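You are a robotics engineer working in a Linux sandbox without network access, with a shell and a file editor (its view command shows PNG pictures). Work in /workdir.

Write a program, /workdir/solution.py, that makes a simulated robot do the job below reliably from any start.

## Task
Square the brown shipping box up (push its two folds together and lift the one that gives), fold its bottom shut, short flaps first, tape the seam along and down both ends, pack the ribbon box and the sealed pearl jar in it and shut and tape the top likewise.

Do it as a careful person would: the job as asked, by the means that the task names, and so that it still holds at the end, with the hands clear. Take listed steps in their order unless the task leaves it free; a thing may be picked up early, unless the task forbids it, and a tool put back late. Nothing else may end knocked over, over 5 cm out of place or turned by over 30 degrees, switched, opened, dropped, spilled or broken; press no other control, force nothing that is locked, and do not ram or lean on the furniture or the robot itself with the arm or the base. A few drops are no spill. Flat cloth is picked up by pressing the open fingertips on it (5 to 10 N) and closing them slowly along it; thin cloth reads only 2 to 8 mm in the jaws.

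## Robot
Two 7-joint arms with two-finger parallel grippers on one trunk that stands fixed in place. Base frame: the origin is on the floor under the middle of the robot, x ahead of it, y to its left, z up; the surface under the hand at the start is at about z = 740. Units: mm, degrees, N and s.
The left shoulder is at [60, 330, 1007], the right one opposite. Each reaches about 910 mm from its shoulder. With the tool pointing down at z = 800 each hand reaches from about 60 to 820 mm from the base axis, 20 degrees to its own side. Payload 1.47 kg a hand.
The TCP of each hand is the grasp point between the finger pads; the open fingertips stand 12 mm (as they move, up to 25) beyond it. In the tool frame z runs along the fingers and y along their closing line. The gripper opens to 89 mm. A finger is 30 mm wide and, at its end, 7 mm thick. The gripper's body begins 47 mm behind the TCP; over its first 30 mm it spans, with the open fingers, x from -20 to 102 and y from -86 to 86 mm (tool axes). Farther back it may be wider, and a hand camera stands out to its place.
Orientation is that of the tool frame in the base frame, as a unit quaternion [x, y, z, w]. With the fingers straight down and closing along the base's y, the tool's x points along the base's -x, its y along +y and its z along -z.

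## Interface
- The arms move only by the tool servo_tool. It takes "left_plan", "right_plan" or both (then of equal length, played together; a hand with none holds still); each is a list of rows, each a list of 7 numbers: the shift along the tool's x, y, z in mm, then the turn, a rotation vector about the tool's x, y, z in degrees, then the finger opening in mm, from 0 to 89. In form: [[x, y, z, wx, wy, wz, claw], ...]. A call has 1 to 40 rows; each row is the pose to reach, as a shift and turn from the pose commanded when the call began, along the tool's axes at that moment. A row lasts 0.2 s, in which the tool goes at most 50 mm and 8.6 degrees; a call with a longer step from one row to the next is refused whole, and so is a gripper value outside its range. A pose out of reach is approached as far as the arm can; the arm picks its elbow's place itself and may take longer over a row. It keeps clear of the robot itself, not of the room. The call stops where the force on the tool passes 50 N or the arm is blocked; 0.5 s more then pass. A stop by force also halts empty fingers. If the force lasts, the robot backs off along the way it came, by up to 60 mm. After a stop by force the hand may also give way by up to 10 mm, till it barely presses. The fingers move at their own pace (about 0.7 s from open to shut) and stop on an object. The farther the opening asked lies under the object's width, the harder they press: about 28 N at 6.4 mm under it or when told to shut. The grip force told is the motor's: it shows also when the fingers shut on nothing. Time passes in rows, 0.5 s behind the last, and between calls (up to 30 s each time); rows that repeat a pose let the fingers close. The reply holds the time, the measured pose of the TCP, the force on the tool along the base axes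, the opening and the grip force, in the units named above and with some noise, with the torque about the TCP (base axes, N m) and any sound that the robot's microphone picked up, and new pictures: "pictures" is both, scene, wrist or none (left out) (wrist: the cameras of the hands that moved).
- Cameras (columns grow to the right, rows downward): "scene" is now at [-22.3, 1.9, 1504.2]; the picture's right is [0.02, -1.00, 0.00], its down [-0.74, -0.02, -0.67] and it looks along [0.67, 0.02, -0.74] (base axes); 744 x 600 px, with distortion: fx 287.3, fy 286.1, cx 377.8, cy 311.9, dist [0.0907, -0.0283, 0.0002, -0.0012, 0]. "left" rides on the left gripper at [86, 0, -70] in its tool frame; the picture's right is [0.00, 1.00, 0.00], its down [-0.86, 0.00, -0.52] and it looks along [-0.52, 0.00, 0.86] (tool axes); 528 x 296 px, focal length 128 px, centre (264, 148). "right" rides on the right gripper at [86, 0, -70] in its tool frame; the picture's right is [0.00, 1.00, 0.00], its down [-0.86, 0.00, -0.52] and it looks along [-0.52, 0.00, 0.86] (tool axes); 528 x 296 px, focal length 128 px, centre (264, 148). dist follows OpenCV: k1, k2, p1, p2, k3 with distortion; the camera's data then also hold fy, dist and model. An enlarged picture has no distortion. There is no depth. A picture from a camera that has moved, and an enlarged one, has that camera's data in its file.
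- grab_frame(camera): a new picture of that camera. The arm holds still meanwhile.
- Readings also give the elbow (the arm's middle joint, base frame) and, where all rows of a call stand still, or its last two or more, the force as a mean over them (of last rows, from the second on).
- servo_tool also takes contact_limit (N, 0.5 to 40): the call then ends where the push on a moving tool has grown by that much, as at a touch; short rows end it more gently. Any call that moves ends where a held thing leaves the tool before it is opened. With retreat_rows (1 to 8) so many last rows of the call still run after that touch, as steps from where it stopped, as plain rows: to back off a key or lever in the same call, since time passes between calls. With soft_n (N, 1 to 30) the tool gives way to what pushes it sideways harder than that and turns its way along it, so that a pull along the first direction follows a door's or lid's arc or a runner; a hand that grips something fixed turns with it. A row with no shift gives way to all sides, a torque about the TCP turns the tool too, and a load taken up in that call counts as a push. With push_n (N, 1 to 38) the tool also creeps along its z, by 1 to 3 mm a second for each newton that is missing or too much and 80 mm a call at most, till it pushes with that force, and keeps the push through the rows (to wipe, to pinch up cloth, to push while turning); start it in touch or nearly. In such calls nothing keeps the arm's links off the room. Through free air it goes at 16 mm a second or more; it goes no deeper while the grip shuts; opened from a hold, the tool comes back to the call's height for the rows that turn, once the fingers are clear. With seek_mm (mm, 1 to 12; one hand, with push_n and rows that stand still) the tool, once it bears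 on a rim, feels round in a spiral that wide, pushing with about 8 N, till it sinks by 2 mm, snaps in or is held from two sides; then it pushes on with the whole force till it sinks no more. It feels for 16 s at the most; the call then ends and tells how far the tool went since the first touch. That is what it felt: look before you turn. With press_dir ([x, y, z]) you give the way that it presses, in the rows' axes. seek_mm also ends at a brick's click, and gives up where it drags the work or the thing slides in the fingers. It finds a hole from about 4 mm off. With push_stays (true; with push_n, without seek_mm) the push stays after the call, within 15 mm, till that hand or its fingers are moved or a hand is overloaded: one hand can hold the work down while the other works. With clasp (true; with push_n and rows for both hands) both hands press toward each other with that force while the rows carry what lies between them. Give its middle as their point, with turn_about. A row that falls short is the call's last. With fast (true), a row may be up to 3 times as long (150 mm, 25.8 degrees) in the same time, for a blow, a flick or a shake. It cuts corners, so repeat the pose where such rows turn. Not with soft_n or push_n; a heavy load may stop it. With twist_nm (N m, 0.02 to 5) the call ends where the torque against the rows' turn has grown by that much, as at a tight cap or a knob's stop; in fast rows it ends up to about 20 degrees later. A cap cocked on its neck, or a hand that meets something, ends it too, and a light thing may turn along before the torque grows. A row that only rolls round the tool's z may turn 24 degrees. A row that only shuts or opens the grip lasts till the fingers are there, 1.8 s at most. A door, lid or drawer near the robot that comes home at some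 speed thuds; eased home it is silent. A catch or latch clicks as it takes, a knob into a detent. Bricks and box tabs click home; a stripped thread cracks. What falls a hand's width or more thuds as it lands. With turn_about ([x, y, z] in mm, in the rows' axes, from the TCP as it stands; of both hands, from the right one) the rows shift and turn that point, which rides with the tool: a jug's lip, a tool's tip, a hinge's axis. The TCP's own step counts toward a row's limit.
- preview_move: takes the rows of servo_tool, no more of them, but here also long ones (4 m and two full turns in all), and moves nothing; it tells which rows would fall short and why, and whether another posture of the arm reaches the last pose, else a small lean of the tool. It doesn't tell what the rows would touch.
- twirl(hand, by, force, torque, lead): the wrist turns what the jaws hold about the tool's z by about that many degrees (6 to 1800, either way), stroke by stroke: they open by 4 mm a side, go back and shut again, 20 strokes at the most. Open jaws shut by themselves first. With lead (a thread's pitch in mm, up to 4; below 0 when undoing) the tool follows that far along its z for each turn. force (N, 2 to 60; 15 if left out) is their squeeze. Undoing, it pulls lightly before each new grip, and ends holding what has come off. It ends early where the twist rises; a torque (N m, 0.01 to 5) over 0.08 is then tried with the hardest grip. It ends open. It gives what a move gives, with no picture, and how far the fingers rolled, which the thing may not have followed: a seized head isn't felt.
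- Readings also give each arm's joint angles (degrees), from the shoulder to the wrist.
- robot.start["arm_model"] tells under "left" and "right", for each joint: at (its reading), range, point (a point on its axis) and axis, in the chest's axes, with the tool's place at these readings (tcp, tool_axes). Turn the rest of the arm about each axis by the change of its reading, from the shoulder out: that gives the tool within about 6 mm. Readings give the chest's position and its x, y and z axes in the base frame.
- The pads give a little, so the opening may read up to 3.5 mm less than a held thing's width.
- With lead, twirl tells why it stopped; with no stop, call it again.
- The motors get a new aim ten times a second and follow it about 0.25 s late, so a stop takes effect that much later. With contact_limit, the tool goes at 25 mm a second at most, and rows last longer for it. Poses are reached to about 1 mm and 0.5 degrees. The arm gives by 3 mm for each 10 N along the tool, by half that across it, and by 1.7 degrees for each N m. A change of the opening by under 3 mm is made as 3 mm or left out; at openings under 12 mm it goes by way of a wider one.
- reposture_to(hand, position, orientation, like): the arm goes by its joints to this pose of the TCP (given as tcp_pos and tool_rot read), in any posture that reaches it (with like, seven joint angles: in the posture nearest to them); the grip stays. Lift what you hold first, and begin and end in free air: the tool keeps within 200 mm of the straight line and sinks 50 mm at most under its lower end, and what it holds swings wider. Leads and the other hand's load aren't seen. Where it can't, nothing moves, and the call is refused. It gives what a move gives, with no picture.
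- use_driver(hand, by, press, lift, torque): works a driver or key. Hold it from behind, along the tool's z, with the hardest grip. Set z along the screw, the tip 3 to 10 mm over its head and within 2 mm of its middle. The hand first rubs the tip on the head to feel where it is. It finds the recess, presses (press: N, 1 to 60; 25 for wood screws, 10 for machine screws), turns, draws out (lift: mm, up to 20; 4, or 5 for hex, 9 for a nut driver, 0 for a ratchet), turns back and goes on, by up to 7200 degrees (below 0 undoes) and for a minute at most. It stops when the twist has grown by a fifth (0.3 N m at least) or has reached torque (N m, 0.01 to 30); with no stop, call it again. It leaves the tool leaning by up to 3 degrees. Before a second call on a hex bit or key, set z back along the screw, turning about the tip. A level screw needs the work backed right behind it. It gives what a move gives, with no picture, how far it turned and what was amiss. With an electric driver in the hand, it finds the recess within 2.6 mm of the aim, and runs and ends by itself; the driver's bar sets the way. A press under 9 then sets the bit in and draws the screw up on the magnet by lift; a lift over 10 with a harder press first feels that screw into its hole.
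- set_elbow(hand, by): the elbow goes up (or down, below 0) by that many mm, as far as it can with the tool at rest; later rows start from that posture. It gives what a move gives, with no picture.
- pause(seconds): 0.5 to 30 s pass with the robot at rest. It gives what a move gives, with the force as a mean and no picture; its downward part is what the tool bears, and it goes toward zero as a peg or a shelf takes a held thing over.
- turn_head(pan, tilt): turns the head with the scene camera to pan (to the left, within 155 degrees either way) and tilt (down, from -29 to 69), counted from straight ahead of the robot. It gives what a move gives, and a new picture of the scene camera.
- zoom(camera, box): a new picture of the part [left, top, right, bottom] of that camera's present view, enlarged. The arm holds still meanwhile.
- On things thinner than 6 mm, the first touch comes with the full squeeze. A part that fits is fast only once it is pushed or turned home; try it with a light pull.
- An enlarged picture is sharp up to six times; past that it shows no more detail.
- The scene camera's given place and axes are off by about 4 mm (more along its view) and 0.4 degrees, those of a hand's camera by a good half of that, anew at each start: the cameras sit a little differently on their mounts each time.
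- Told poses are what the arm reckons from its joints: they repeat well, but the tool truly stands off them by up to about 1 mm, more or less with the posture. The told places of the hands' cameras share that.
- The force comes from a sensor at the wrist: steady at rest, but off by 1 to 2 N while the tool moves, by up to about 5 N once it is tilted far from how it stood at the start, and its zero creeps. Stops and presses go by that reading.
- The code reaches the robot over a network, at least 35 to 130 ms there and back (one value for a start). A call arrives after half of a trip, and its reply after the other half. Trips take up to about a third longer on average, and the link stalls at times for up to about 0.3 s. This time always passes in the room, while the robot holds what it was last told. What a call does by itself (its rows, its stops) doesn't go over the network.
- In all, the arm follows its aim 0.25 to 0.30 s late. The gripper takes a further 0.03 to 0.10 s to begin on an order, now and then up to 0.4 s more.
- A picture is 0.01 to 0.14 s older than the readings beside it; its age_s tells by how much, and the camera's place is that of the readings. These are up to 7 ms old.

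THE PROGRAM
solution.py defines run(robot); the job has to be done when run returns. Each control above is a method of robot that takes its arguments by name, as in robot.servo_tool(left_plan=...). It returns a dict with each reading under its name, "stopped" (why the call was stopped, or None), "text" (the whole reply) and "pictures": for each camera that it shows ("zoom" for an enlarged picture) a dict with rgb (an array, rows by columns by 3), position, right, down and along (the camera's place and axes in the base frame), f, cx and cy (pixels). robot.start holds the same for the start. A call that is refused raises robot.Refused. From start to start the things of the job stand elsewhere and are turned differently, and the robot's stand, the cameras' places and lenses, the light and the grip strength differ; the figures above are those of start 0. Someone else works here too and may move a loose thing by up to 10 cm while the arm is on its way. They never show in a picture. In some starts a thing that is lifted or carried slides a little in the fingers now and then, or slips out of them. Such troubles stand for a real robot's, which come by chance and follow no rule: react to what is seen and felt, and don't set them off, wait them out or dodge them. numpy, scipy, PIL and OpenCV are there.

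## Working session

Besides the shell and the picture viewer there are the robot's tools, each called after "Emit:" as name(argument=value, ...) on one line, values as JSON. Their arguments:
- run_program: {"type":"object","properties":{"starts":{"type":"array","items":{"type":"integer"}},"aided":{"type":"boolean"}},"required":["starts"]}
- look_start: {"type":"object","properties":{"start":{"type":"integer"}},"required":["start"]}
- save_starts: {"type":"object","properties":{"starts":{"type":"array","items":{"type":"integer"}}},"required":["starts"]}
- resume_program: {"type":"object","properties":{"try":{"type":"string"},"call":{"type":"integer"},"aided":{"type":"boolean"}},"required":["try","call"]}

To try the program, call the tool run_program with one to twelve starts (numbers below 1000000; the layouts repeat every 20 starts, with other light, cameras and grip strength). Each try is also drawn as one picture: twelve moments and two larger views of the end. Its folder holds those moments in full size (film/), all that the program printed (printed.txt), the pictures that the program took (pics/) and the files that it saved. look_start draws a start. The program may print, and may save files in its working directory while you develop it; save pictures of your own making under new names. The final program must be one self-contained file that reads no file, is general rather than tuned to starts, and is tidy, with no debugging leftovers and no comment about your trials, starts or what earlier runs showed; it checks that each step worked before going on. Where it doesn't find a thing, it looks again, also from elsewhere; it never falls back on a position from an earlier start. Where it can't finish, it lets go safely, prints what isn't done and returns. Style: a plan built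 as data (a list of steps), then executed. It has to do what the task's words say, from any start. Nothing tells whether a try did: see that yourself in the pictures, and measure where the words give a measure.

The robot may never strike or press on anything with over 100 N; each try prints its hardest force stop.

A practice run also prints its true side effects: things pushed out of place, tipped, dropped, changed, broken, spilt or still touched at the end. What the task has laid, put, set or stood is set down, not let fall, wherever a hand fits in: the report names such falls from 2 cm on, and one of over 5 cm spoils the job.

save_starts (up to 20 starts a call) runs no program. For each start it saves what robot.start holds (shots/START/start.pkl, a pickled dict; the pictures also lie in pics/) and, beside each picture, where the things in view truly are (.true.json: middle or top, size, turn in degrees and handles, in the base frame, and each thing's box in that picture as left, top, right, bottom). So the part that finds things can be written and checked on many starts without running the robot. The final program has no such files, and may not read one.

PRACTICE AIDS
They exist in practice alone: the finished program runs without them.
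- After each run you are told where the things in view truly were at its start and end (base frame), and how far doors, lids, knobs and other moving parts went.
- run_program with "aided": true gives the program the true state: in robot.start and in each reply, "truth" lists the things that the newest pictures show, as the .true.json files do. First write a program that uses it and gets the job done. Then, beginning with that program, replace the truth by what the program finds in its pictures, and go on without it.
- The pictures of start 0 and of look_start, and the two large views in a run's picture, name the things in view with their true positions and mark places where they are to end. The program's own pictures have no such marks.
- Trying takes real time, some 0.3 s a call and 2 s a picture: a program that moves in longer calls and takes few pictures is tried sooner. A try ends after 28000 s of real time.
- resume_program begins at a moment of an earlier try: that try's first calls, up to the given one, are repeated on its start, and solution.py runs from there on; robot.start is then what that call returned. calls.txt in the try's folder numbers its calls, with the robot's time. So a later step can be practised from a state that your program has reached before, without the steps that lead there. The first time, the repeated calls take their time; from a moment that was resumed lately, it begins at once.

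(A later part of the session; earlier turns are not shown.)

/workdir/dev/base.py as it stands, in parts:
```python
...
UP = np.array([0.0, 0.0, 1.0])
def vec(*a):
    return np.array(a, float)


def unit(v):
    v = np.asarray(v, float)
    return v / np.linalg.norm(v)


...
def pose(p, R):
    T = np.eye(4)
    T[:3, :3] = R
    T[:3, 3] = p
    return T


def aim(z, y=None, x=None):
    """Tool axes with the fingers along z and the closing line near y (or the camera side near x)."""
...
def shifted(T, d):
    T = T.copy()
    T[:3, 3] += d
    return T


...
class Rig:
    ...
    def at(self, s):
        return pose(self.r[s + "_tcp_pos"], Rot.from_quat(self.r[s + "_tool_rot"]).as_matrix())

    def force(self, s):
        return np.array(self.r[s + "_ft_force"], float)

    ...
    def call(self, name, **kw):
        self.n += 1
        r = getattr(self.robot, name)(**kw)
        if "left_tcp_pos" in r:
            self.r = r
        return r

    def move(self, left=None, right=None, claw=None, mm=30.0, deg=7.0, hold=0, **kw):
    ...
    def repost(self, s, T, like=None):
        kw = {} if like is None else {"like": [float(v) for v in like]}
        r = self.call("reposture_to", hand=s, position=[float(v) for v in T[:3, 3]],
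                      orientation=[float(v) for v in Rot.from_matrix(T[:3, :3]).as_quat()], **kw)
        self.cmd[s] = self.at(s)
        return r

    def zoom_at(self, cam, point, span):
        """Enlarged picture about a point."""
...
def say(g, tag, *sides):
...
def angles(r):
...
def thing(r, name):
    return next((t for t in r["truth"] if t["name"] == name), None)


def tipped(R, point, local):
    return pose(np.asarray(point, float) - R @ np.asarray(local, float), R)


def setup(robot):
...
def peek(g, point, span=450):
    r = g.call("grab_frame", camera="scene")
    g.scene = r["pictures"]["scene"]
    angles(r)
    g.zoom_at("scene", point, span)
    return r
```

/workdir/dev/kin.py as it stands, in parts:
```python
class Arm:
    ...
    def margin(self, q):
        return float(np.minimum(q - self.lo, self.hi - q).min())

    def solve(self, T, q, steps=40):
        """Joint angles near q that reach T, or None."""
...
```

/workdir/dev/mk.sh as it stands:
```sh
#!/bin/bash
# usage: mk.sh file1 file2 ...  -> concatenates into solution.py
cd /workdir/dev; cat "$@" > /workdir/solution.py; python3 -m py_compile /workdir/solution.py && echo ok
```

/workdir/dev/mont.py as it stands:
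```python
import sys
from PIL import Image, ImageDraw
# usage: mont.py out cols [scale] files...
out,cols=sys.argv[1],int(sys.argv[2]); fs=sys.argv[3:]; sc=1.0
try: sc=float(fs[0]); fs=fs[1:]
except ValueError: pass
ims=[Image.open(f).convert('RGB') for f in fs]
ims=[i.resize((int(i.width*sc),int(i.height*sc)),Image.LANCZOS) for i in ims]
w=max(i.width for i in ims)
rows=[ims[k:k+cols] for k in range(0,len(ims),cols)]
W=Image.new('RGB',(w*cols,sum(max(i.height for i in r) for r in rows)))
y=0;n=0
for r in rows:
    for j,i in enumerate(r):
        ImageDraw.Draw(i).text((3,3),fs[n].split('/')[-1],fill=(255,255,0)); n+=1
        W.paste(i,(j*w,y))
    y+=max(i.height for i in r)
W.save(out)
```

```bash
cd /workdir; head -24 runs/005_start0/printed.txt | cut -c1-200; python3 dev/mont.py pics/m.png 3 0.6 $(ls runs/005_start0/pics/*zoom.png | head -6)
```

```text
go left [  8   8  -6 122   1  50  74]
go right [ 30  -2   5 141  47  24  12]
[4] down t=11.7 stop=None
    left p=[537.1, 301.2, 764.1] dcmd=[ 0.  -0.6  0.1] F=[-0.3, -0.4, 0.1] M=[0.05, -0.04, 0.02] w=60.0 gf=0.1 q=[  9  21  -5 127   4  32  74]
    right p=[436.3, -29.7, 777.7] dcmd=[ 0.3 -0.9 -0.3] F=[0.0, -0.4, -0.2] M=[0.08, -0.01, 0.01] w=88.8 gf=0.0 q=[ 28  17  11 136  79  13 -20]
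[5] squeeze t=15.8 stop=stopped in row 18 (right hand): the force on the tool changed by as mu
    left p=[537.4, 304.6, 765.4] dcmd=[0.3 2.8 1.4] F=[-0.2, 0.3, -0.1] M=[0.03, -0.05, -0.02] w=60.0 gf=0.1 q=[  9  21  -5 127   3  32  74]
    right p=[445.0, -3.9, 776.9] dcmd=[0. 0. 0.] F=[0.0, -1.0, -0.3] M=[0.06, 0.02, 0.03] w=88.8 gf=0.1 q=[ 30  20  11 132  75  12 -14]
    truth {'in': ([451.0, 210.0, 814.0], -107.0), 'rw': 2.0, 'bw': 178.0, 'lw': 2.0, 'rtf': -0.0, 'btf': 0.0, 'bbf': 0.0, 'ltf': 0.0, 'lbf': 0.0, 'ftf': 0.0, 'fbf': 0.0}
r0 133.93516681108537
[8] arc 6 t=18.3 stop=None
    left p=[537.5, 306.4, 765.0] dcmd=[0.4 4.6 1. ] F=[0.5, 3.2, -0.4] M=[0.09, -0.06, -0.08] w=60.0 gf=0.5 q=[  9  21  -6 127   3  32  74]
    right p=[444.2, -1.9, 792.7] dcmd=[-0.3 -0.8  0.9] F=[-0.5, -3.7, -0.6] M=[-0.02, 0.03, 0.0] w=88.8 gf=0.2 q=[ 31  17  11 133  74  13 -13]
    truth {'in': ([452.0, 215.0, 819.0], -107.0), 'rw': 2.0, 'bw': 178.0, 'lw': 2.0, 'rtf': -0.0, 'rbf': -0.0, 'btf': 0.0, 'bbf': 0.0, 'ltf': 0.0, 'lbf': 0.0, 'ftf': 0.0, 'fbf': -0.0}
[11] arc 15 t=20.8 stop=None
    left p=[537.8, 307.9, 765.0] dcmd=[0.7 6.1 1. ] F=[1.0, 5.5, -0.9] M=[0.13, -0.11, -0.14] w=60.0 gf=0.1 q=[  9  21  -6 127   3  32  74]
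    right p=[445.3, 1.4, 811.3] dcmd=[-0.8 -2.8 -0.3] F=[-1.3, -6.1, -0.2] M=[-0.08, 0.04, 0.0] w=89.2 gf=0.3 q=[ 32  14   9 134  67  14  -5]
    truth {'in': ([454.0, 221.0, 824.0], -107.0), 'rw': 2.0, 'bw': 178.0, 'lw': 2.0, 'rtf': -0.0, 'rbf': -0.0, 'btf': 0.0, 'bbf': 0.0, 'ltf': 0.0, 'lbf': 0.0, 'ftf': 0.0, 'fbf': -0.0}
[14] arc 40 t=23.3 stop=None
    left p=[539.8, 319.0, 764.8] dcmd=[0. 0. 0.] F=[5.4, 20.0, -3.4] M=[0.41, -0.33, -0.32] w=60.0 gf=0.2 q=[  8  21  -7 127   2  31  74]
    right p=[453.0, 20.6, 857.0] dcmd=[ -1.8 -12.1  -1.3] F=[-5.9, -21.5, 4.5] M=[-0.66, 0.22, 0.2] w=89.2 gf=1.0 q=[ 36  10   5 132  48  19  15]
    truth {'in': ([460.0, 243.0, 835.0], -107.0), 'rw': 2.0, 'bw': 178.0, 'lw': 2.0, 'rtf': -0.0, 'rbf': -0.0, 'ltf': 0.0, 'lbf': 0.0, 'btf': 0.0, 'bbf': 0.0, 'ftf': 0.0, 'fbf': -0.0}
[17] arc 70 t=25.1 stop=stopped in row 6 (right hand): the force on the tool passed its limit 
    left p=[542.2, 327.3, 764.0] dcmd=[0. 0. 0.] F=[0.4, 1.5, -0.4] M=[-0.09, 0.01, -0.01] w=60.0 gf=0.1 q=[  0  23  -2 123  14  37  62]
```

View /workdir/pics/m.png

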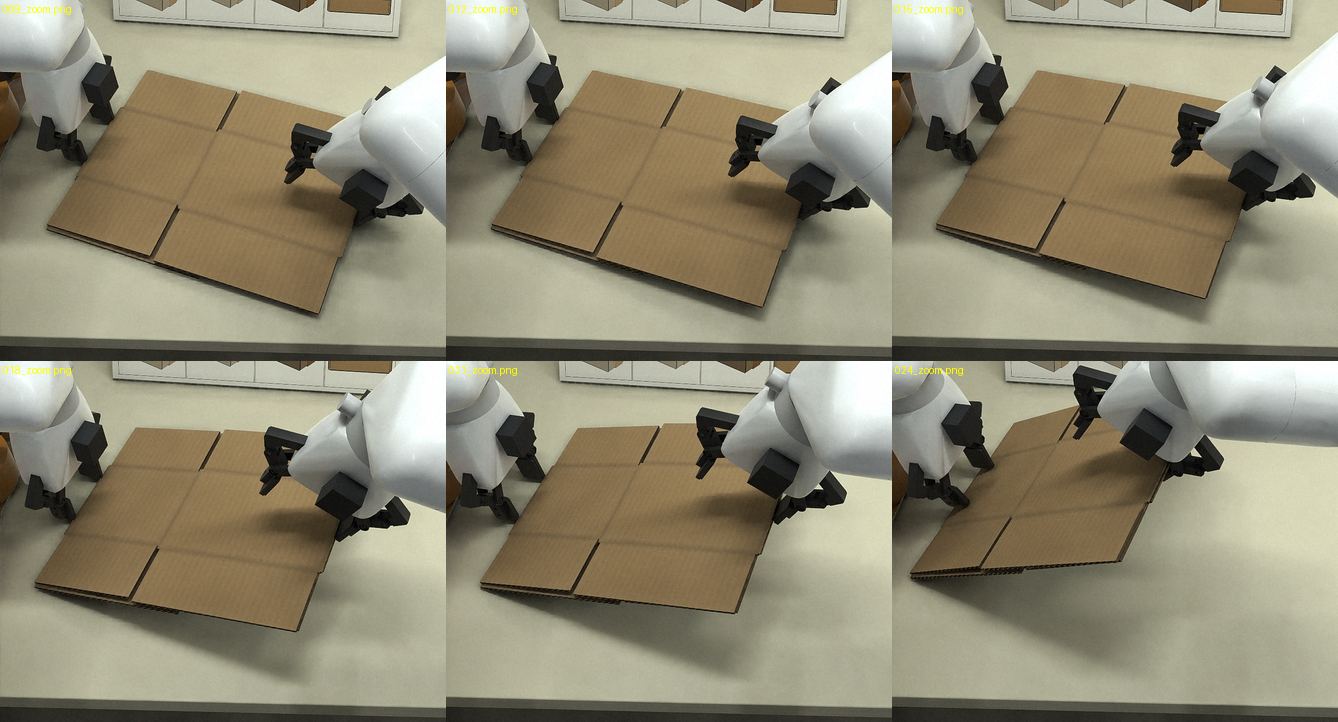

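```bash
cd /workdir/dev; cat >> base.py <<'E'


def look(eye, target, up):
    along = unit(np.array(target, float) - eye)
    right = unit(np.cross(along, up))
    C = np.column_stack([right, np.cross(along, right), along])
    Ct = np.column_stack([vec(0,1,0), unit([-.855,0,-.518]), unit([-.518,0,.855])])
    R = C @ Ct.T
    return pose(np.array(eye,float) - R @ vec(86,0,-70), R)


def best(g, s, T, seeds=12):
    rng = np.random.default_rng(0); arm = g.arms[s]; out = []
    for k in range(seeds):
        q = arm.solve(T, vec(20, 0, 0, 120, 0, 60, 0) + rng.normal(size=7) * vec(40, 20, 40, 20, 60, 30, 90) * (k > 0), 80)
        if q is not None:
            out.append((min(arm.margin(q), 30) - .05 * np.abs(q - vec(20, 0, 0, 120, 0, 60, 0)).sum(), k, q))
    return max(out)[2] if out else None


def goto(g, s, T):
    q = best(g, s, T)
    print("goto", s, None if q is None else np.round(q).astype(int))
    return g.repost(s, T, like=q)
E
cat > e4.py <<'E'

def run(robot):
    g = setup(robot)
    t = thing(robot.start, "brown shipping box inside")
    a = np.radians(t["yaw"]); u = vec(np.cos(a), np.sin(a), 0); v = np.cross(UP, u)
    O = vec(*t["top"][:2], 740) + 55 * v
    A, B = O - 100 * u, O + 100 * u
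    C = B + 140 * u
    for s, P, d in (("left", A, -u), ("right", C, u)):
        tgt = P - 58 * v + 5 * UP
        eye = tgt - 45 * v + 75 * d + 35 * UP
        # tool is 30 degrees steeper/flatter than the camera: camera below the hand
        T = look(eye, tgt + 10 * UP, -UP)
        print(T.round(2))
        goto(g, s, shifted(T, 100 * UP))
        g.move(**{s: T}, mm=15); say(g, "look", s)
        g.zoom_at(s, tgt, 38)
        g.zoom_at(s, tgt + 40 * v, 100)
        g.move(**{s: shifted(T, 200 * UP)})
E
./mk.sh base.py kin.py e4.py
```

```text
ok
```

Emit:
run_program(starts=[0], aided=true)

```text
start 0: the program ran to its end; ended at 16 s after 10 calls; force stops 0; side effects: none; picture: runs/006_start0/film.png
truly, at the start (base frame, mm): ribbon box middle [693.0, -241.0, 764.0], turned -74.0 degrees; brown shipping box inside top [450.0, 205.0, 813.0], turned -107.0 degrees; sealed pearl jar middle [437.0, -292.0, 771.0], turned 25.0 degrees; red tape gun middle [521.0, 445.0, 769.0], turned 2.0 degrees; brown shipping box left wall middle [511.0, 218.0, 748.0], turned to 2.0 degrees (shut 90.0, open 0.0); upper foot middle [500.0, -615.0, 753.0], turned -2.0 degrees; swift spindle middle [465.0, -517.0, 790.0], turned 90.0 degrees; brown shipping box left bottom flap middle [423.0, 245.0, 748.0], turned to 0.0 degrees (shut 90.0, open 0.0); brown shipping box left top flap middle [599.0, 190.0, 748.0], turned to 0.0 degrees (shut 90.0, open 0.0); bearing ring middle [525.0, -517.0, 768.0], turned 90.0 degrees; yarn peg middle [445.0, -465.0, 789.0], turned 90.0 degrees; yarn peg middle [495.0, -465.0, 789.0], turned 90.0 degrees; brown shipping box front bottom flap middle [410.0, 218.0, 742.0], turned to 0.0 degrees (shut 90.0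, open 0.0); brown shipping box front top flap middle [594.0, 160.0, 742.0], turned to 0.0 degrees (shut 90.0, open 0.0); yarn peg middle [545.0, -465.0, 789.0], turned 90.0 degrees; bearing ring middle [585.0, -517.0, 768.0], turned 90.0 degrees
truly, at the end (base frame, mm): ribbon box middle [693.0, -241.0, 764.0], turned -74.0 degrees; brown shipping box inside top [450.0, 205.0, 813.0], turned -107.0 degrees; brown shipping box left wall middle [511.0, 218.0, 748.0], turned to 2.0 degrees (shut 90.0, open 0.0); brown shipping box left bottom flap middle [423.0, 245.0, 748.0], turned to 0.0 degrees (shut 90.0, open 0.0); brown shipping box right wall middle [451.0, 27.0, 744.0], turned to 2.0 degrees (shut 90.0, open 0.0); brown shipping box right bottom flap middle [363.0, 54.0, 744.0], turned to -0.0 degrees (shut 90.0, open 0.0); brown shipping box back wall middle [460.0, 56.0, 751.0], turned to 178.0 degrees (shut 90.0, open 0.0); brown shipping box back bottom flap middle [368.0, 84.0, 751.0], turned to 0.0 degrees (shut 90.0, open 0.0); brown shipping box front bottom flap middle [410.0, 218.0, 742.0], turned to 0.0 degrees (shut 90.0, open 0.0); brown shipping box left top flap middle [599.0, 190.0, 748.0], turned to 0.0 degrees (shut 90.0, open 0.0); brown shipping box right top flap middle [540.0, -1.0, 744.0], turned to -0.0 degrees (shut 90.0, open 0.0); red tape gun middle [521.0, 445.0, 769.0], turned 2.0 degrees; brown shipping box back top flap middle [552.0, 27.0, 751.0], turned to 0.0 degrees (shut 90.0, open 0.0); brown shipping box front top flap middle [594.0, 160.0, 742.0], turned to 0.0 degrees (shut 90.0, open 0.0); leaflet middle [839.0, 103.0, 873.0], turned -94.0 degrees
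truly, parts that move: brown shipping box left wall turns from 90 (shut) to 0 (open) degrees: 2 at the start, 2 to 2 on the way, 2 at the end; brown shipping box left bottom flap turns from 90 (shut) to 0 (open) degrees: 0 at the start, 0 to 0 on the way, 0 at the end; brown shipping box left top flap turns from 90 (shut) to 0 (open) degrees: 0 at the start, 0 to 0 on the way, 0 at the end; brown shipping box front bottom flap turns from 90 (shut) to 0 (open) degrees: 0 at the start, 0 to 0 on the way, 0 at the end; brown shipping box front top flap turns from 90 (shut) to 0 (open) degrees: 0 at the start, 0 to 0 on the way, 0 at the end; brown shipping box back wall turns from 90 (shut) to 0 (open) degrees: 178 at the start, 178 to 178 on the way, 178 at the end; brown shipping box back bottom flap turns from 90 (shut) to 0 (open) degrees: 0 at the start, 0 to 0 on the way, 0 at the end; brown shipping box right wall turns from 90 (shut) to 0 (open) degrees: 2 at the start, 2 to 2 on the way, 2 at the end
[[-1.8000e-01  9.7000e-01  1.6000e-01  4.8196e+02]
 [ 7.1000e-01  2.4000e-01 -6.6000e-01  2.7900e+02]
 [-6.8000e-01  0.0000e+00 -7.3000e-01  7.8715e+02]
 [ 0.0000e+00  0.0000e+00  0.0000e+00  1.0000e+00]]
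goto left [  4  -1 -15 139  55  55  54]
[2] look t=6.8 stop=None
    left p=[482.5, 278.2, 787.4] dcmd=[ 0.5 -0.8  0.3] F=[0.6, -0.3, -0.2] M=[0.03, 0.06, -0.04] w=88.8 gf=0.2 q=[ 10  16 -20 137  71  52  36]
[[-5.4000e-01 -6.7000e-01  5.1000e-01  3.9419e+02]
 [-4.9000e-01  7.4000e-01  4.6000e-01 -8.1100e+00]
 [-6.8000e-01  0.0000e+00 -7.3000e-01  7.8715e+02]
 [ 0.0000e+00  0.0000e+00  0.0000e+00  1.0000e+00]]
goto right [-31 -32  85 146 114  17  94]
[7] look t=14.2 stop=None
    right p=[393.3, -8.6, 786.9] dcmd=[-0.9 -0.5 -0.2] F=[0.2, -1.1, -0.2] M=[0.13, -0.01, 0.11] w=88.8 gf=0.1 q=[-51 -48 108 145 140  32  82]
```

```bash
cd /workdir; python3 dev/mont.py pics/m.png 2 1.2 $(ls runs/006_start0/pics/*zoom.png | head -6)
```

```text
(no output)
```

View /workdir/pics/m.png

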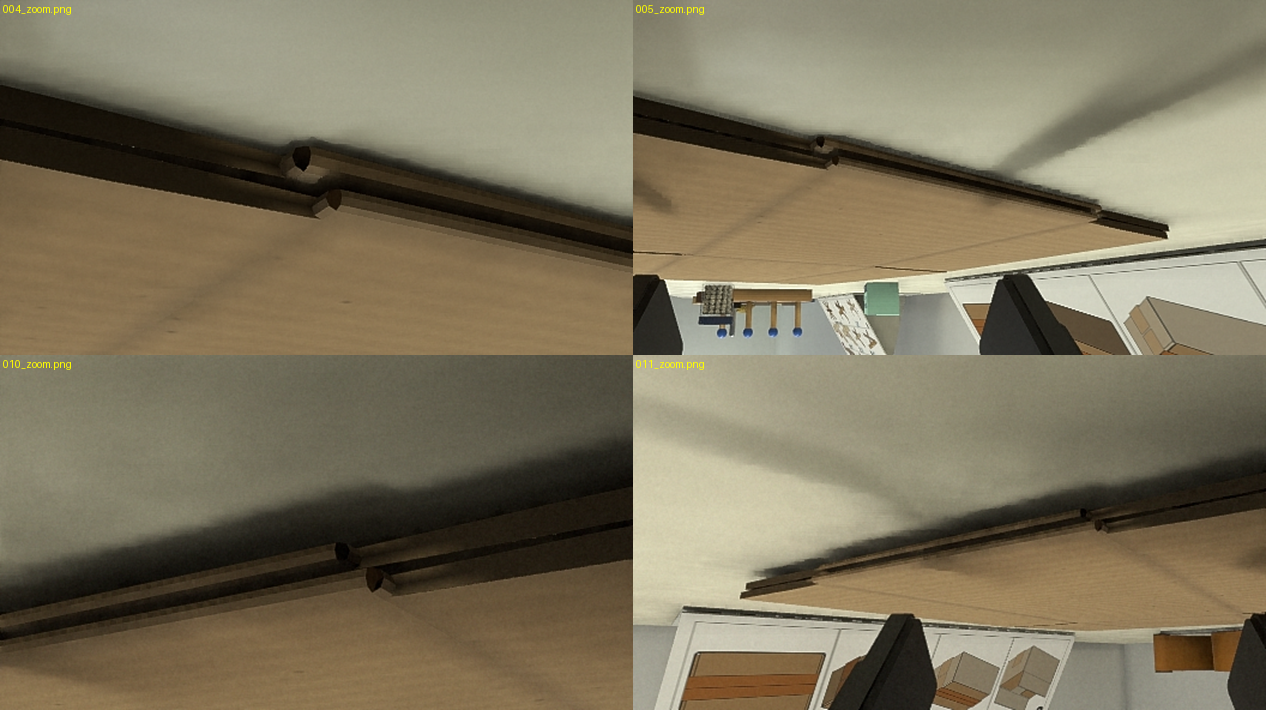

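```bash
cd /workdir/dev; cat > e5.py <<'E'

def run(robot):
    g = setup(robot)
    t = thing(robot.start, "brown shipping box inside")
    a = np.radians(t["yaw"]); u = vec(np.cos(a), np.sin(a), 0); v = np.cross(UP, u)
    O = vec(*t["top"][:2], 740) + 55 * v
    A, B = O - 100 * u, O + 100 * u
    C = B + 140 * u
    RL = aim(-UP, x=-u); RR = aim(-UP, x=u)
    L = lambda d, h=0: tipped(RL, A + u * d + UP * (1.0 + h), (-15, 0, 24))
    Rt = lambda d, h=0: tipped(RR, C - u * d + UP * (1.0 + h), (-15, 0, 24))
    goto(g, "left", L(-12, 120)); goto(g, "right", Rt(-12, 120))
    g.move(left=L(-12, 30), right=Rt(-12, 30), claw={"left": 45, "right": 45}, hold=2)
    g.move(left=L(-12), right=Rt(-12), mm=8); say(g, "down")
    g.call("grab_frame", camera="scene")
    for d in (0, 5, 10, 15, 20, 24, 28, 32):
        r = g.move(left=L(d), right=Rt(d), mm=2, hold=2)
        print(d, r["left_ft_force"], r["right_ft_force"], r["left_tcp_pos"], r["right_tcp_pos"], [t["now"] for t in r["truth"] if "wall" in t["name"]], r["stopped"])
        if r["stopped"] or np.linalg.norm(r["left_ft_force"]) > 43: break
    peek(g, O + 70 * u)
    for h in (3, 6, 10, 20):
        r = g.move(left=L(d), right=Rt(d, h), mm=2, hold=2)
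        print(h, r["left_ft_force"], r["right_ft_force"], r["left_tcp_pos"], r["right_tcp_pos"], [t["now"] for t in r["truth"] if "wall" in t["name"]], r["stopped"])
    peek(g, O + 70 * u)
E
./mk.sh base.py kin.py e5.py
```

```text
ok
```

Emit:
run_program(starts=[0], aided=true)

```text
start 0: the program ran to its end; ended at 33 s after 18 calls; force stops 2, the hardest at 52 N; side effects: order carton right is still touched; order carton back is still touched; order carton left is still touched; picture: runs/007_start0/film.png
truly, at the start (base frame, mm): ribbon box middle [693.0, -241.0, 764.0], turned -74.0 degrees; brown shipping box inside top [450.0, 205.0, 813.0], turned -107.0 degrees; sealed pearl jar middle [437.0, -292.0, 771.0], turned 25.0 degrees; red tape gun middle [521.0, 445.0, 769.0], turned 2.0 degrees; brown shipping box left wall middle [511.0, 218.0, 748.0], turned to 2.0 degrees (shut 90.0, open 0.0); upper foot middle [500.0, -615.0, 753.0], turned -2.0 degrees; swift spindle middle [465.0, -517.0, 790.0], turned 90.0 degrees; brown shipping box left bottom flap middle [423.0, 245.0, 748.0], turned to 0.0 degrees (shut 90.0, open 0.0); brown shipping box left top flap middle [599.0, 190.0, 748.0], turned to 0.0 degrees (shut 90.0, open 0.0); bearing ring middle [525.0, -517.0, 768.0], turned 90.0 degrees; yarn peg middle [445.0, -465.0, 789.0], turned 90.0 degrees; yarn peg middle [495.0, -465.0, 789.0], turned 90.0 degrees; brown shipping box front bottom flap middle [410.0, 218.0, 742.0], turned to 0.0 degrees (shut 90.0, open 0.0); brown shipping box front top flap middle [594.0, 160.0, 742.0], turned to 0.0 degrees (shut 90.0, open 0.0); yarn peg middle [545.0, -465.0, 789.0], turned 90.0 degrees; bearing ring middle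 [585.0, -517.0, 768.0], turned 90.0 degrees
truly, at the end (base frame, mm): brown shipping box middle [503.0, 190.0, 745.0], turned -107.0 degrees; ribbon box middle [693.0, -241.0, 764.0], turned -74.0 degrees; brown shipping box inside top [452.0, 208.0, 817.0], turned -107.0 degrees; sealed pearl jar middle [437.0, -292.0, 771.0], turned 25.0 degrees; brown shipping box left wall middle [512.0, 219.0, 751.0], turned to 2.1 degrees (shut 90.0, open 0.0); brown shipping box right wall middle [454.0, 27.0, 754.0], turned to 2.1 degrees (shut 90.0, open 0.0); brown shipping box back wall middle [463.0, 57.0, 760.0], turned to 177.9 degrees (shut 90.0, open 0.0); brown shipping box left top flap middle [601.0, 192.0, 751.0], turned to 0.0 degrees (shut 90.0, open 0.0); brown shipping box left bottom flap middle [424.0, 246.0, 751.0], turned to 0.0 degrees (shut 90.0, open 0.0); brown shipping box right bottom flap middle [365.0, 55.0, 754.0], turned to -0.0 degrees (shut 90.0, open 0.0); brown shipping box right top flap middle [542.0, 1.0, 754.0], turned to 0.1 degrees (shut 90.0, open 0.0); red tape gun middle [521.0, 445.0, 769.0], turned 2.0 degrees; brown shipping box back bottom flap middle [371.0, 85.0, 760.0], turned to 0.0 degrees (shut 90.0, open 0.0); brown shipping box back top flap middle [555.0, 29.0, 759.0], turned to 0.0 degrees (shut 90.0, open 0.0); brown shipping box front top flap middle [595.0, 162.0, 745.0], turned to 0.2 degrees (shut 90.0, open 0.0); brown shipping box front bottom flap middle [411.0, 218.0, 746.0], turned to 0.1 degrees (shut 90.0, open 0.0)
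truly, parts that move: brown shipping box left wall turns from 90 (shut) to 0 (open) degrees: 2 at the start, 2 to 2.1 on the way, 2.1 at the end; brown shipping box left bottom flap turns from 90 (shut) to 0 (open) degrees: 0 at the start, 0 to 0 on the way, 0 at the end; brown shipping box left top flap turns from 90 (shut) to 0 (open) degrees: 0 at the start, 0 to 0 on the way, 0 at the end; brown shipping box front bottom flap turns from 90 (shut) to 0 (open) degrees: 0 at the start, 0 to 0.1 on the way, 0.1 at the end; brown shipping box front top flap turns from 90 (shut) to 0 (open) degrees: 0 at the start, 0 to 0.2 on the way, 0.2 at the end; brown shipping box back wall turns from 90 (shut) to 0 (open) degrees: 178 at the start, 177.9 to 178 on the way, 177.9 at the end; brown shipping box right wall turns from 90 (shut) to 0 (open) degrees: 2 at the start, 2 to 2.1 on the way, 2.1 at the end; brown shipping box right top flap turns from 90 (shut) to 0 (open) degrees: -0 at the start, -0 to 0.1 on the way, 0.1 at the end
goto left [ 12   8 -10 122   2  50  74]
goto right [ 33   2   3 129   0  49 143]
[4] down t=11.5 stop=None
    left p=[539.6, 309.3, 764.9] dcmd=[-0.1 -1.1 -0.1] F=[-0.1, -0.2, 0.2] M=[0.04, -0.02, 0.0] w=45.3 gf=0.0 q=[ 11  22  -8 126   6  32  71]
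    right p=[423.1, -64.7, 765.1] dcmd=[-1.4  1.7  0.1] F=[0.2, 0.0, 0.3] M=[0.01, 0.03, -0.01] w=45.3 gf=0.0 q=[ 32  17   4 133  -2  30 145]
0 [0.3, 2.3, 0.3] [-0.1, -2.7, 0.6] [536.5, 299.4, 765.4] [426.3, -54.9, 764.9] [2.0, 2.0, 178.0] None
5 [2.0, 8.5, 1.8] [-2.4, -9.7, 2.6] [535.8, 299.7, 766.4] [427.4, -54.4, 764.5] [2.0, 2.0, 178.0] None
10 [3.7, 15.9, 2.0] [-6.2, -18.9, 7.4] [535.8, 299.6, 767.1] [427.6, -54.3, 764.1] [2.0, 2.0, 178.0] None
15 [6.6, 22.4, 0.6] [-8.4, -26.4, 11.5] [535.9, 299.4, 767.3] [429.2, -54.7, 764.2] [2.0, 2.0, 178.0] None
20 [12.4, 47.7, 1.5] [-12.4, -37.6, 16.9] [534.7, 298.7, 767.4] [429.4, -55.4, 764.2] [2.0, 2.0, 178.0] None
    truth {'in': ([450.0, 204.0, 814.0], -107.0), 'lw': 2.0, 'rw': 2.0, 'bw': 178.0, 'ltf': 0.0, 'lbf': 0.0, 'rtf': -0.0, 'bbf': 0.0, 'btf': 0.0, 'ftf': -0.0, 'fbf': 0.0}
3 [-0.4, 0.2, -0.1] [-1.0, -2.0, 3.0] [534.4, 299.0, 767.2] [429.6, -56.0, 765.0] [2.0, 2.0, 178.0] stopped in row 3 (left hand): the force on the tool passed its limit at 52 N (the readings are from after the stop); the commanded pose is now the measured one
6 [8.6, 28.4, -0.4] [-9.9, -32.5, 7.5] [536.4, 298.6, 767.4] [430.4, -55.5, 764.7] [2.0, 2.0, 178.0] None
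10 [-0.2, -0.2, -0.4] [0.6, -1.1, 0.4] [535.4, 298.3, 767.1] [427.6, -55.1, 764.8] [2.0, 2.0, 178.0] stopped in row 11 (left hand): the force on the tool passed its limit at 52 N (the readings are from after the stop); the commanded pose is now the measured one
20 [8.3, 29.3, -0.4] [-8.1, -29.0, 0.9] [536.2, 300.0, 767.3] [429.7, -53.4, 777.5] [2.1, 2.1, 177.9] None
    truth {'in': ([452.0, 208.0, 817.0], -107.0), 'lw': 2.1, 'rw': 2.1, 'bw': 177.9, 'ltf': 0.0, 'lbf': 0.0, 'rbf': -0.0, 'rtf': 0.1, 'bbf': 0.0, 'btf': 0.0, 'ftf': 0.2, 'fbf': 0.1}
```

```bash
cd /workdir/dev; cat > e6.py <<'E'

def run(robot):
    g = setup(robot)
    t = thing(robot.start, "brown shipping box inside")
    a = np.radians(t["yaw"]); u = vec(np.cos(a), np.sin(a), 0); v = np.cross(UP, u)
    O = vec(*t["top"][:2], 740) + 55 * v
    A, B = O - 100 * u, O + 100 * u
    C = B + 140 * u
    tl = np.radians(30)
    RL = aim(-UP * np.cos(tl) + u * np.sin(tl), x=v); RR = aim(-UP * np.cos(tl) - u * np.sin(tl), x=v)
    eL = (0, -np.sign(RL[:, 1] @ u) * 44.5, 12.4); eR = (0, np.sign(RR[:, 1] @ u) * 44.5, 12.4)
    zl = zr = 0
    L = lambda d, h=0: tipped(RL, A + u * d + UP * (zl + h), eL)
    Rt = lambda d, h=0: tipped(RR, C - u * d + UP * (zr + h), eR)
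    goto(g, "left", L(-15, 140)); goto(g, "right", Rt(-15, 140))
    g.move(left=L(-15, 14), right=Rt(-15, 14), hold=2)
    g.move(left=L(-15, -5), mm=1, contact_limit=2); say(g, "table", "left")
    g.move(right=Rt(-15, -5), mm=1, contact_limit=2); say(g, "table", "right")
    zl = (g.at("left") @ vec(*eL, 1))[2] - 740; zr = (g.at("right") @ vec(*eR, 1))[2] - 740
    print("edge heights", zl, zr)
    g.move(left=L(-15, .4), right=Rt(-15, 5.0), mm=2, hold=2)
    g.call("grab_frame", camera="scene")
    def step(dl, dr, h):
        r = g.move(left=L(dl, .4), right=Rt(dr, 5 + h), mm=2, hold=2)
        pl = (g.at("left") @ vec(*eL, 1))[:3] - A; pr = (g.at("right") @ vec(*eR, 1))[:3] - C
        print(dl, dr, h, "FL", np.round([g.force("left") @ u, g.force("left")[2]], 1), "FR", np.round([g.force("right") @ u, g.force("right")[2]], 1),
              "eL", np.round([pl @ u, pl[2]], 1), "eR", np.round([pr @ u, pr[2]], 1), [t["now"] for t in r["truth"] if "wall" in t["name"]], r["stopped"])
        return r
    step(-3, -3, 0); step(1, 1, 0); step(3, 3, 1); step(4, 5, 8); step(4, 7, 16)
    g.zoom_at("scene", C, 150); g.zoom_at("scene", A, 150)
    for k in range(1, 9):
        r = step(4 + 1.5 * k, 7 + 3.5 * k, 16 + 2 * k)
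        if r["stopped"] or np.linalg.norm(r["right_ft_force"]) > 40: break
    peek(g, O + 70 * u)
E
./mk.sh base.py kin.py e6.py
```

```text
ok
```

Emit:
run_program(starts=[0], aided=true)

```text
start 0: the program ran to its end; ended at 40 s after 23 calls; force stops 1, the hardest at 52 N; side effects: order carton is still touched; order carton right is still touched; order carton back is still touched; order carton left is still touched; picture: runs/008_start0/film.png
truly, at the start (base frame, mm): ribbon box middle [693.0, -241.0, 764.0], turned -74.0 degrees; brown shipping box inside top [450.0, 205.0, 813.0], turned -107.0 degrees; sealed pearl jar middle [437.0, -292.0, 771.0], turned 25.0 degrees; red tape gun middle [521.0, 445.0, 769.0], turned 2.0 degrees; brown shipping box left wall middle [511.0, 218.0, 748.0], turned to 2.0 degrees (shut 90.0, open 0.0); upper foot middle [500.0, -615.0, 753.0], turned -2.0 degrees; swift spindle middle [465.0, -517.0, 790.0], turned 90.0 degrees; brown shipping box left bottom flap middle [423.0, 245.0, 748.0], turned to 0.0 degrees (shut 90.0, open 0.0); brown shipping box left top flap middle [599.0, 190.0, 748.0], turned to 0.0 degrees (shut 90.0, open 0.0); bearing ring middle [525.0, -517.0, 768.0], turned 90.0 degrees; yarn peg middle [445.0, -465.0, 789.0], turned 90.0 degrees; yarn peg middle [495.0, -465.0, 789.0], turned 90.0 degrees; brown shipping box front bottom flap middle [410.0, 218.0, 742.0], turned to 0.0 degrees (shut 90.0, open 0.0); brown shipping box front top flap middle [594.0, 160.0, 742.0], turned to 0.0 degrees (shut 90.0, open 0.0); yarn peg middle [545.0, -465.0, 789.0], turned 90.0 degrees; bearing ring middle [585.0, -517.0, 768.0], turned 90.0 degrees
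truly, at the end (base frame, mm): brown shipping box middle [506.0, 200.0, 751.0], turned -107.0 degrees; ribbon box middle [693.0, -241.0, 764.0], turned -74.0 degrees; brown shipping box inside top [456.0, 218.0, 823.0], turned -107.0 degrees; sealed pearl jar middle [437.0, -292.0, 771.0], turned 25.0 degrees; brown shipping box left wall middle [516.0, 230.0, 763.0], turned to 7.6 degrees (shut 90.0, open 0.0); brown shipping box right wall middle [457.0, 38.0, 765.0], turned to 7.6 degrees (shut 90.0, open 0.0); brown shipping box back wall middle [466.0, 68.0, 777.0], turned to 172.4 degrees (shut 90.0, open 0.0); brown shipping box left top flap middle [604.0, 203.0, 762.0], turned to 0.0 degrees (shut 90.0, open 0.0); brown shipping box left bottom flap middle [427.0, 257.0, 764.0], turned to 0.0 degrees (shut 90.0, open 0.0); brown shipping box right top flap middle [545.0, 11.0, 763.0], turned to -0.0 degrees (shut 90.0, open 0.0); brown shipping box right bottom flap middle [368.0, 66.0, 766.0], turned to -0.0 degrees (shut 90.0, open 0.0); brown shipping box front top flap middle [598.0, 172.0, 750.0], turned to 0.0 degrees (shut 90.0, open 0.0); brown shipping box back top flap middle [558.0, 40.0, 776.0], turned to 0.0 degrees (shut 90.0, open 0.0); brown shipping box front bottom flap middle [414.0, 229.0, 752.0], turned to 0.0 degrees (shut 90.0, open 0.0); brown shipping box back bottom flap middle [374.0, 97.0, 778.0], turned to 0.0 degrees (shut 90.0, open 0.0); red tape gun middle [521.0, 445.0, 769.0], turned 2.0 degrees
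truly, parts that move: brown shipping box left wall turns from 90 (shut) to 0 (open) degrees: 2 at the start, 2 to 12.4 on the way, 7.6 at the end; brown shipping box left bottom flap turns from 90 (shut) to 0 (open) degrees: 0 at the start, 0 to 0 on the way, 0 at the end; brown shipping box left top flap turns from 90 (shut) to 0 (open) degrees: 0 at the start, 0 to 0 on the way, 0 at the end; brown shipping box front bottom flap turns from 90 (shut) to 0 (open) degrees: 0 at the start, 0 to 0 on the way, 0 at the end; brown shipping box front top flap turns from 90 (shut) to 0 (open) degrees: 0 at the start, 0 to 0 on the way, 0 at the end; brown shipping box back wall turns from 90 (shut) to 0 (open) degrees: 178 at the start, 167.6 to 178 on the way, 172.4 at the end; brown shipping box back top flap turns from 90 (shut) to 0 (open) degrees: 0 at the start, 0 to 0 on the way, 0 at the end; brown shipping box back bottom flap turns from 90 (shut) to 0 (open) degrees: 0 at the start, 0 to 0 on the way, 0 at the end
goto left [ -6  12   1 114  29  70 -36]
goto right [ 21  -4  15 139  44  27  16]
[4] table t=11.9 stop=stopped in row 15 (left hand): the force on the tool changed by as muc
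    left p=[526.7, 268.4, 774.7] dcmd=[0. 0. 0.] F=[0.3, -0.3, 0.0] M=[0.03, 0.04, -0.02] w=88.8 gf=0.1 q=[ -5  26   2 118  35  53 -46]
[5] table t=15.2 stop=stopped in row 14 (right hand): the force on the tool changed by as mu
    right p=[438.1, -24.9, 775.7] dcmd=[0. 0. 0.] F=[0.1, -0.6, 0.2] M=[0.09, -0.02, 0.02] w=88.8 gf=0.0 q=[ 19  18  21 136  76  10 -19]
edge heights 1.850388154686243 2.917580006095818
-3 -3 0 FL [-0.1  0. ] FR [ 0.8 -0.1] eL [-2.9  2.1] eR [2.8 7.8] [2.0, 2.0, 178.0] None
1 1 0 FL [-0.2  0. ] FR [1.1 0. ] eL [0.4 2. ] eR [-1.1  8. ] [2.0, 2.0, 178.0] None
3 3 1 FL [-3.3 -0.1] FR [ 3.7 -0.5] eL [0.5 2.5] eR [-1.7  8.6] [2.0, 2.0, 178.0] None
4 5 8 FL [-4.6 -0.7] FR [ 5.1 -0.4] eL [0.3 2.6] eR [-2.1 14.2] [2.0, 2.0, 178.0] None
4 7 16 FL [-6.  -0.8] FR [ 6.4 -0.4] eL [-1.   2.7] eR [-3.8 22.5] [2.0, 2.0, 178.0] None
5.5 10.5 18 FL [-9.2 -1.1] FR [9.6 0. ] eL [-1.8  2.8] eR [-4.6 24.1] [2.0, 2.0, 178.0] None
7.0 14.0 20 FL [-12.   -1.3] FR [12.4  0. ] eL [-2.9  3.6] eR [-6.  25.3] [2.0, 2.0, 178.0] None
8.5 17.5 22 FL [-14.2  -1.5] FR [14.6  0.4] eL [-3.6  3.5] eR [-8.  26.9] [10.2, 10.2, 169.8] None
10.0 21.0 24 FL [-17.5  -1.3] FR [17.9  1. ] eL [-4.4  3.9] eR [-9.2 28.2] [10.8, 10.8, 169.2] None
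11.5 24.5 26 FL [-20.5  -1.4] FR [21.3  2. ] eL [-5.5  4.5] eR [-10.2  29.5] [11.7, 11.7, 168.3] None
13.0 28.0 28 FL [-34.8  -0.6] FR [33.4  4.6] eL [-0.1  5.7] eR [-5.4 30.2] [12.4, 12.4, 167.6] None
14.5 31.5 30 FL [-3.4 -1.4] FR [3.3 0.2] eL [-10.3   7.6] eR [-13.7  35.7] [7.6, 7.6, 172.4] stopped in row 14 (right hand): the force on the tool passed its limit at 52 N (the readings are from after the stop); the commanded pose is now the measured one
    truth {'in': ([455.0, 218.0, 823.0], -107.0), 'lw': 7.6, 'rw': 7.6, 'bw': 172.4, 'ltf': 0.0, 'lbf': 0.0, 'rtf': -0.0, 'rbf': -0.0, 'ftf': 0.0, 'btf': 0.0, 'fbf': 0.0, 'bbf': 0.0}
```

```bash
cd /workdir; python3 dev/mont.py pics/m.png 3 0.62 $(ls runs/008_start0/pics/*zoom.png | head -6)
```

```text
(no output)
```

View /workdir/pics/m.png

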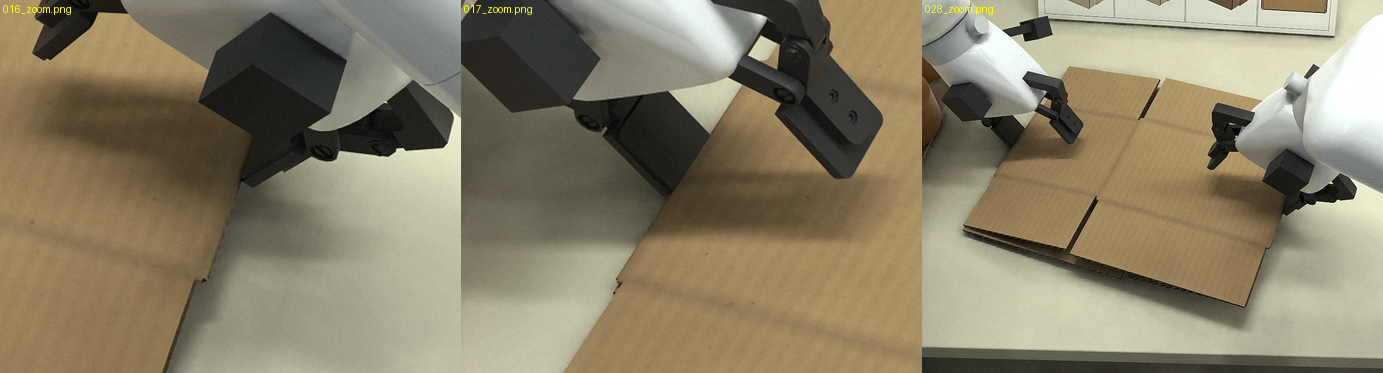

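```bash
cd /workdir/dev; cat > e7.py <<'E'

def run(robot):
    g = setup(robot)
    def frame(r):
        t = thing(r, "brown shipping box inside")
        a = np.radians(t["yaw"]); u = vec(np.cos(a), np.sin(a), 0); v = np.cross(UP, u)
        O = vec(*t["top"][:2], 740) + 55 * v
        return O, u, v
    O, u, v = frame(robot.start)
    A, B = O - 100 * u, O + 100 * u
    C = B + 140 * u
    tl = np.radians(30)
    RL = aim(-UP * np.cos(tl) + u * np.sin(tl), x=v); RR = aim(-UP * np.cos(tl) - u * np.sin(tl), x=v)
    eL = (0, -np.sign(RL[:, 1] @ u) * 44.5, 12.4); eR = (0, np.sign(RR[:, 1] @ u) * 44.5, 12.4)
    zl, zr = 1.85, 2.9
    L = lambda d, h=0: tipped(RL, A + u * d + UP * (zl + h), eL)
    Rt = lambda d, h=0: tipped(RR, C - u * d + UP * (zr + h), eR)
    goto(g, "left", L(-15, 140)); goto(g, "right", Rt(-15, 140))
    g.move(left=L(-15, 14), right=Rt(-15, 14), hold=2)
    g.move(left=L(-15, .4), right=Rt(-15, 5.0), mm=2, hold=2)
    g.call("grab_frame", camera="scene")
    def rep(tag, r):
        ang = [t["now"] for t in r["truth"] if "wall" in t["name"]][:1]
        print(g.n, tag, "FL", np.round([g.force("left") @ u, g.force("left")[2]], 1), "FR", np.round([g.force("right") @ u, g.force("right")[2]], 1), ang, r["stopped"])
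        return ang[0] if ang[0] < 150 else 180 - ang[0]
    def step(dl, dr, h):
        return rep((dl, dr, h), g.move(left=L(dl, .4), right=Rt(dr, 5 + h), mm=2, hold=2))
    step(-3, -3, 0); step(3, 3, 1); step(4, 7, 16)
    for k in range(1, 9):
        if step(4 + 1.5 * k, 7 + 3.5 * k, 16 + 2 * k) > 6: break
    step(2, 3, 16); step(-6, -6, 10)
    r = g.call("grab_frame", camera="scene"); angles(r)
    O, u, v = frame(r); A, B = O - 100 * u, O + 100 * u
    def L2(tilt, back=0, h=0):
        R = aim(-UP * np.cos(np.radians(tilt)) + u * np.sin(np.radians(tilt)), x=-u)
        return tipped(R, A - u * (2 + back) + UP * (1.5 + h + 26 * np.sin(np.radians(tilt))), (-15, 0, 22.5))
    g.move(left=[L(-20, 20), L2(0, 15, 20)], claw={"left": 60}); g.move(left=[L2(0, 8), L2(0)], mm=6)
    def arc(th, r): return tipped(RR, B + r * np.cos(np.radians(th)) * u + UP * (3 + r * np.sin(np.radians(th))), eR)
    g.move(right=arc(2, 150), mm=8)
    prev = 2
    for th in (4, 8, 12, 20, 30, 45, 60, 75, 90):
        r = g.move(right=[arc(a, 134) for a in np.linspace(prev, th, 4)[1:]], left=L2(12 if th > 60 else 0), hold=2, mm=8); prev = th
        rep(f"arc {th}", r)
        if np.linalg.norm(g.force("right")) > 25: peek(g, O); return
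    peek(g, O)
    for top in (90, 100, 110, 120):
        r = g.move(right=[arc(a, 134) for a in np.linspace(80, top, 5)[1:]], left=L2(top - 75), hold=2, mm=8); rep(f"top {top}", r)
        r = g.move(right=arc(40, 165), hold=2, mm=6); rep("free", r)
        r = g.call("pause", seconds=5); rep("5s", r)
    peek(g, O)
E
./mk.sh base.py kin.py e7.py
```

```text
ok
```

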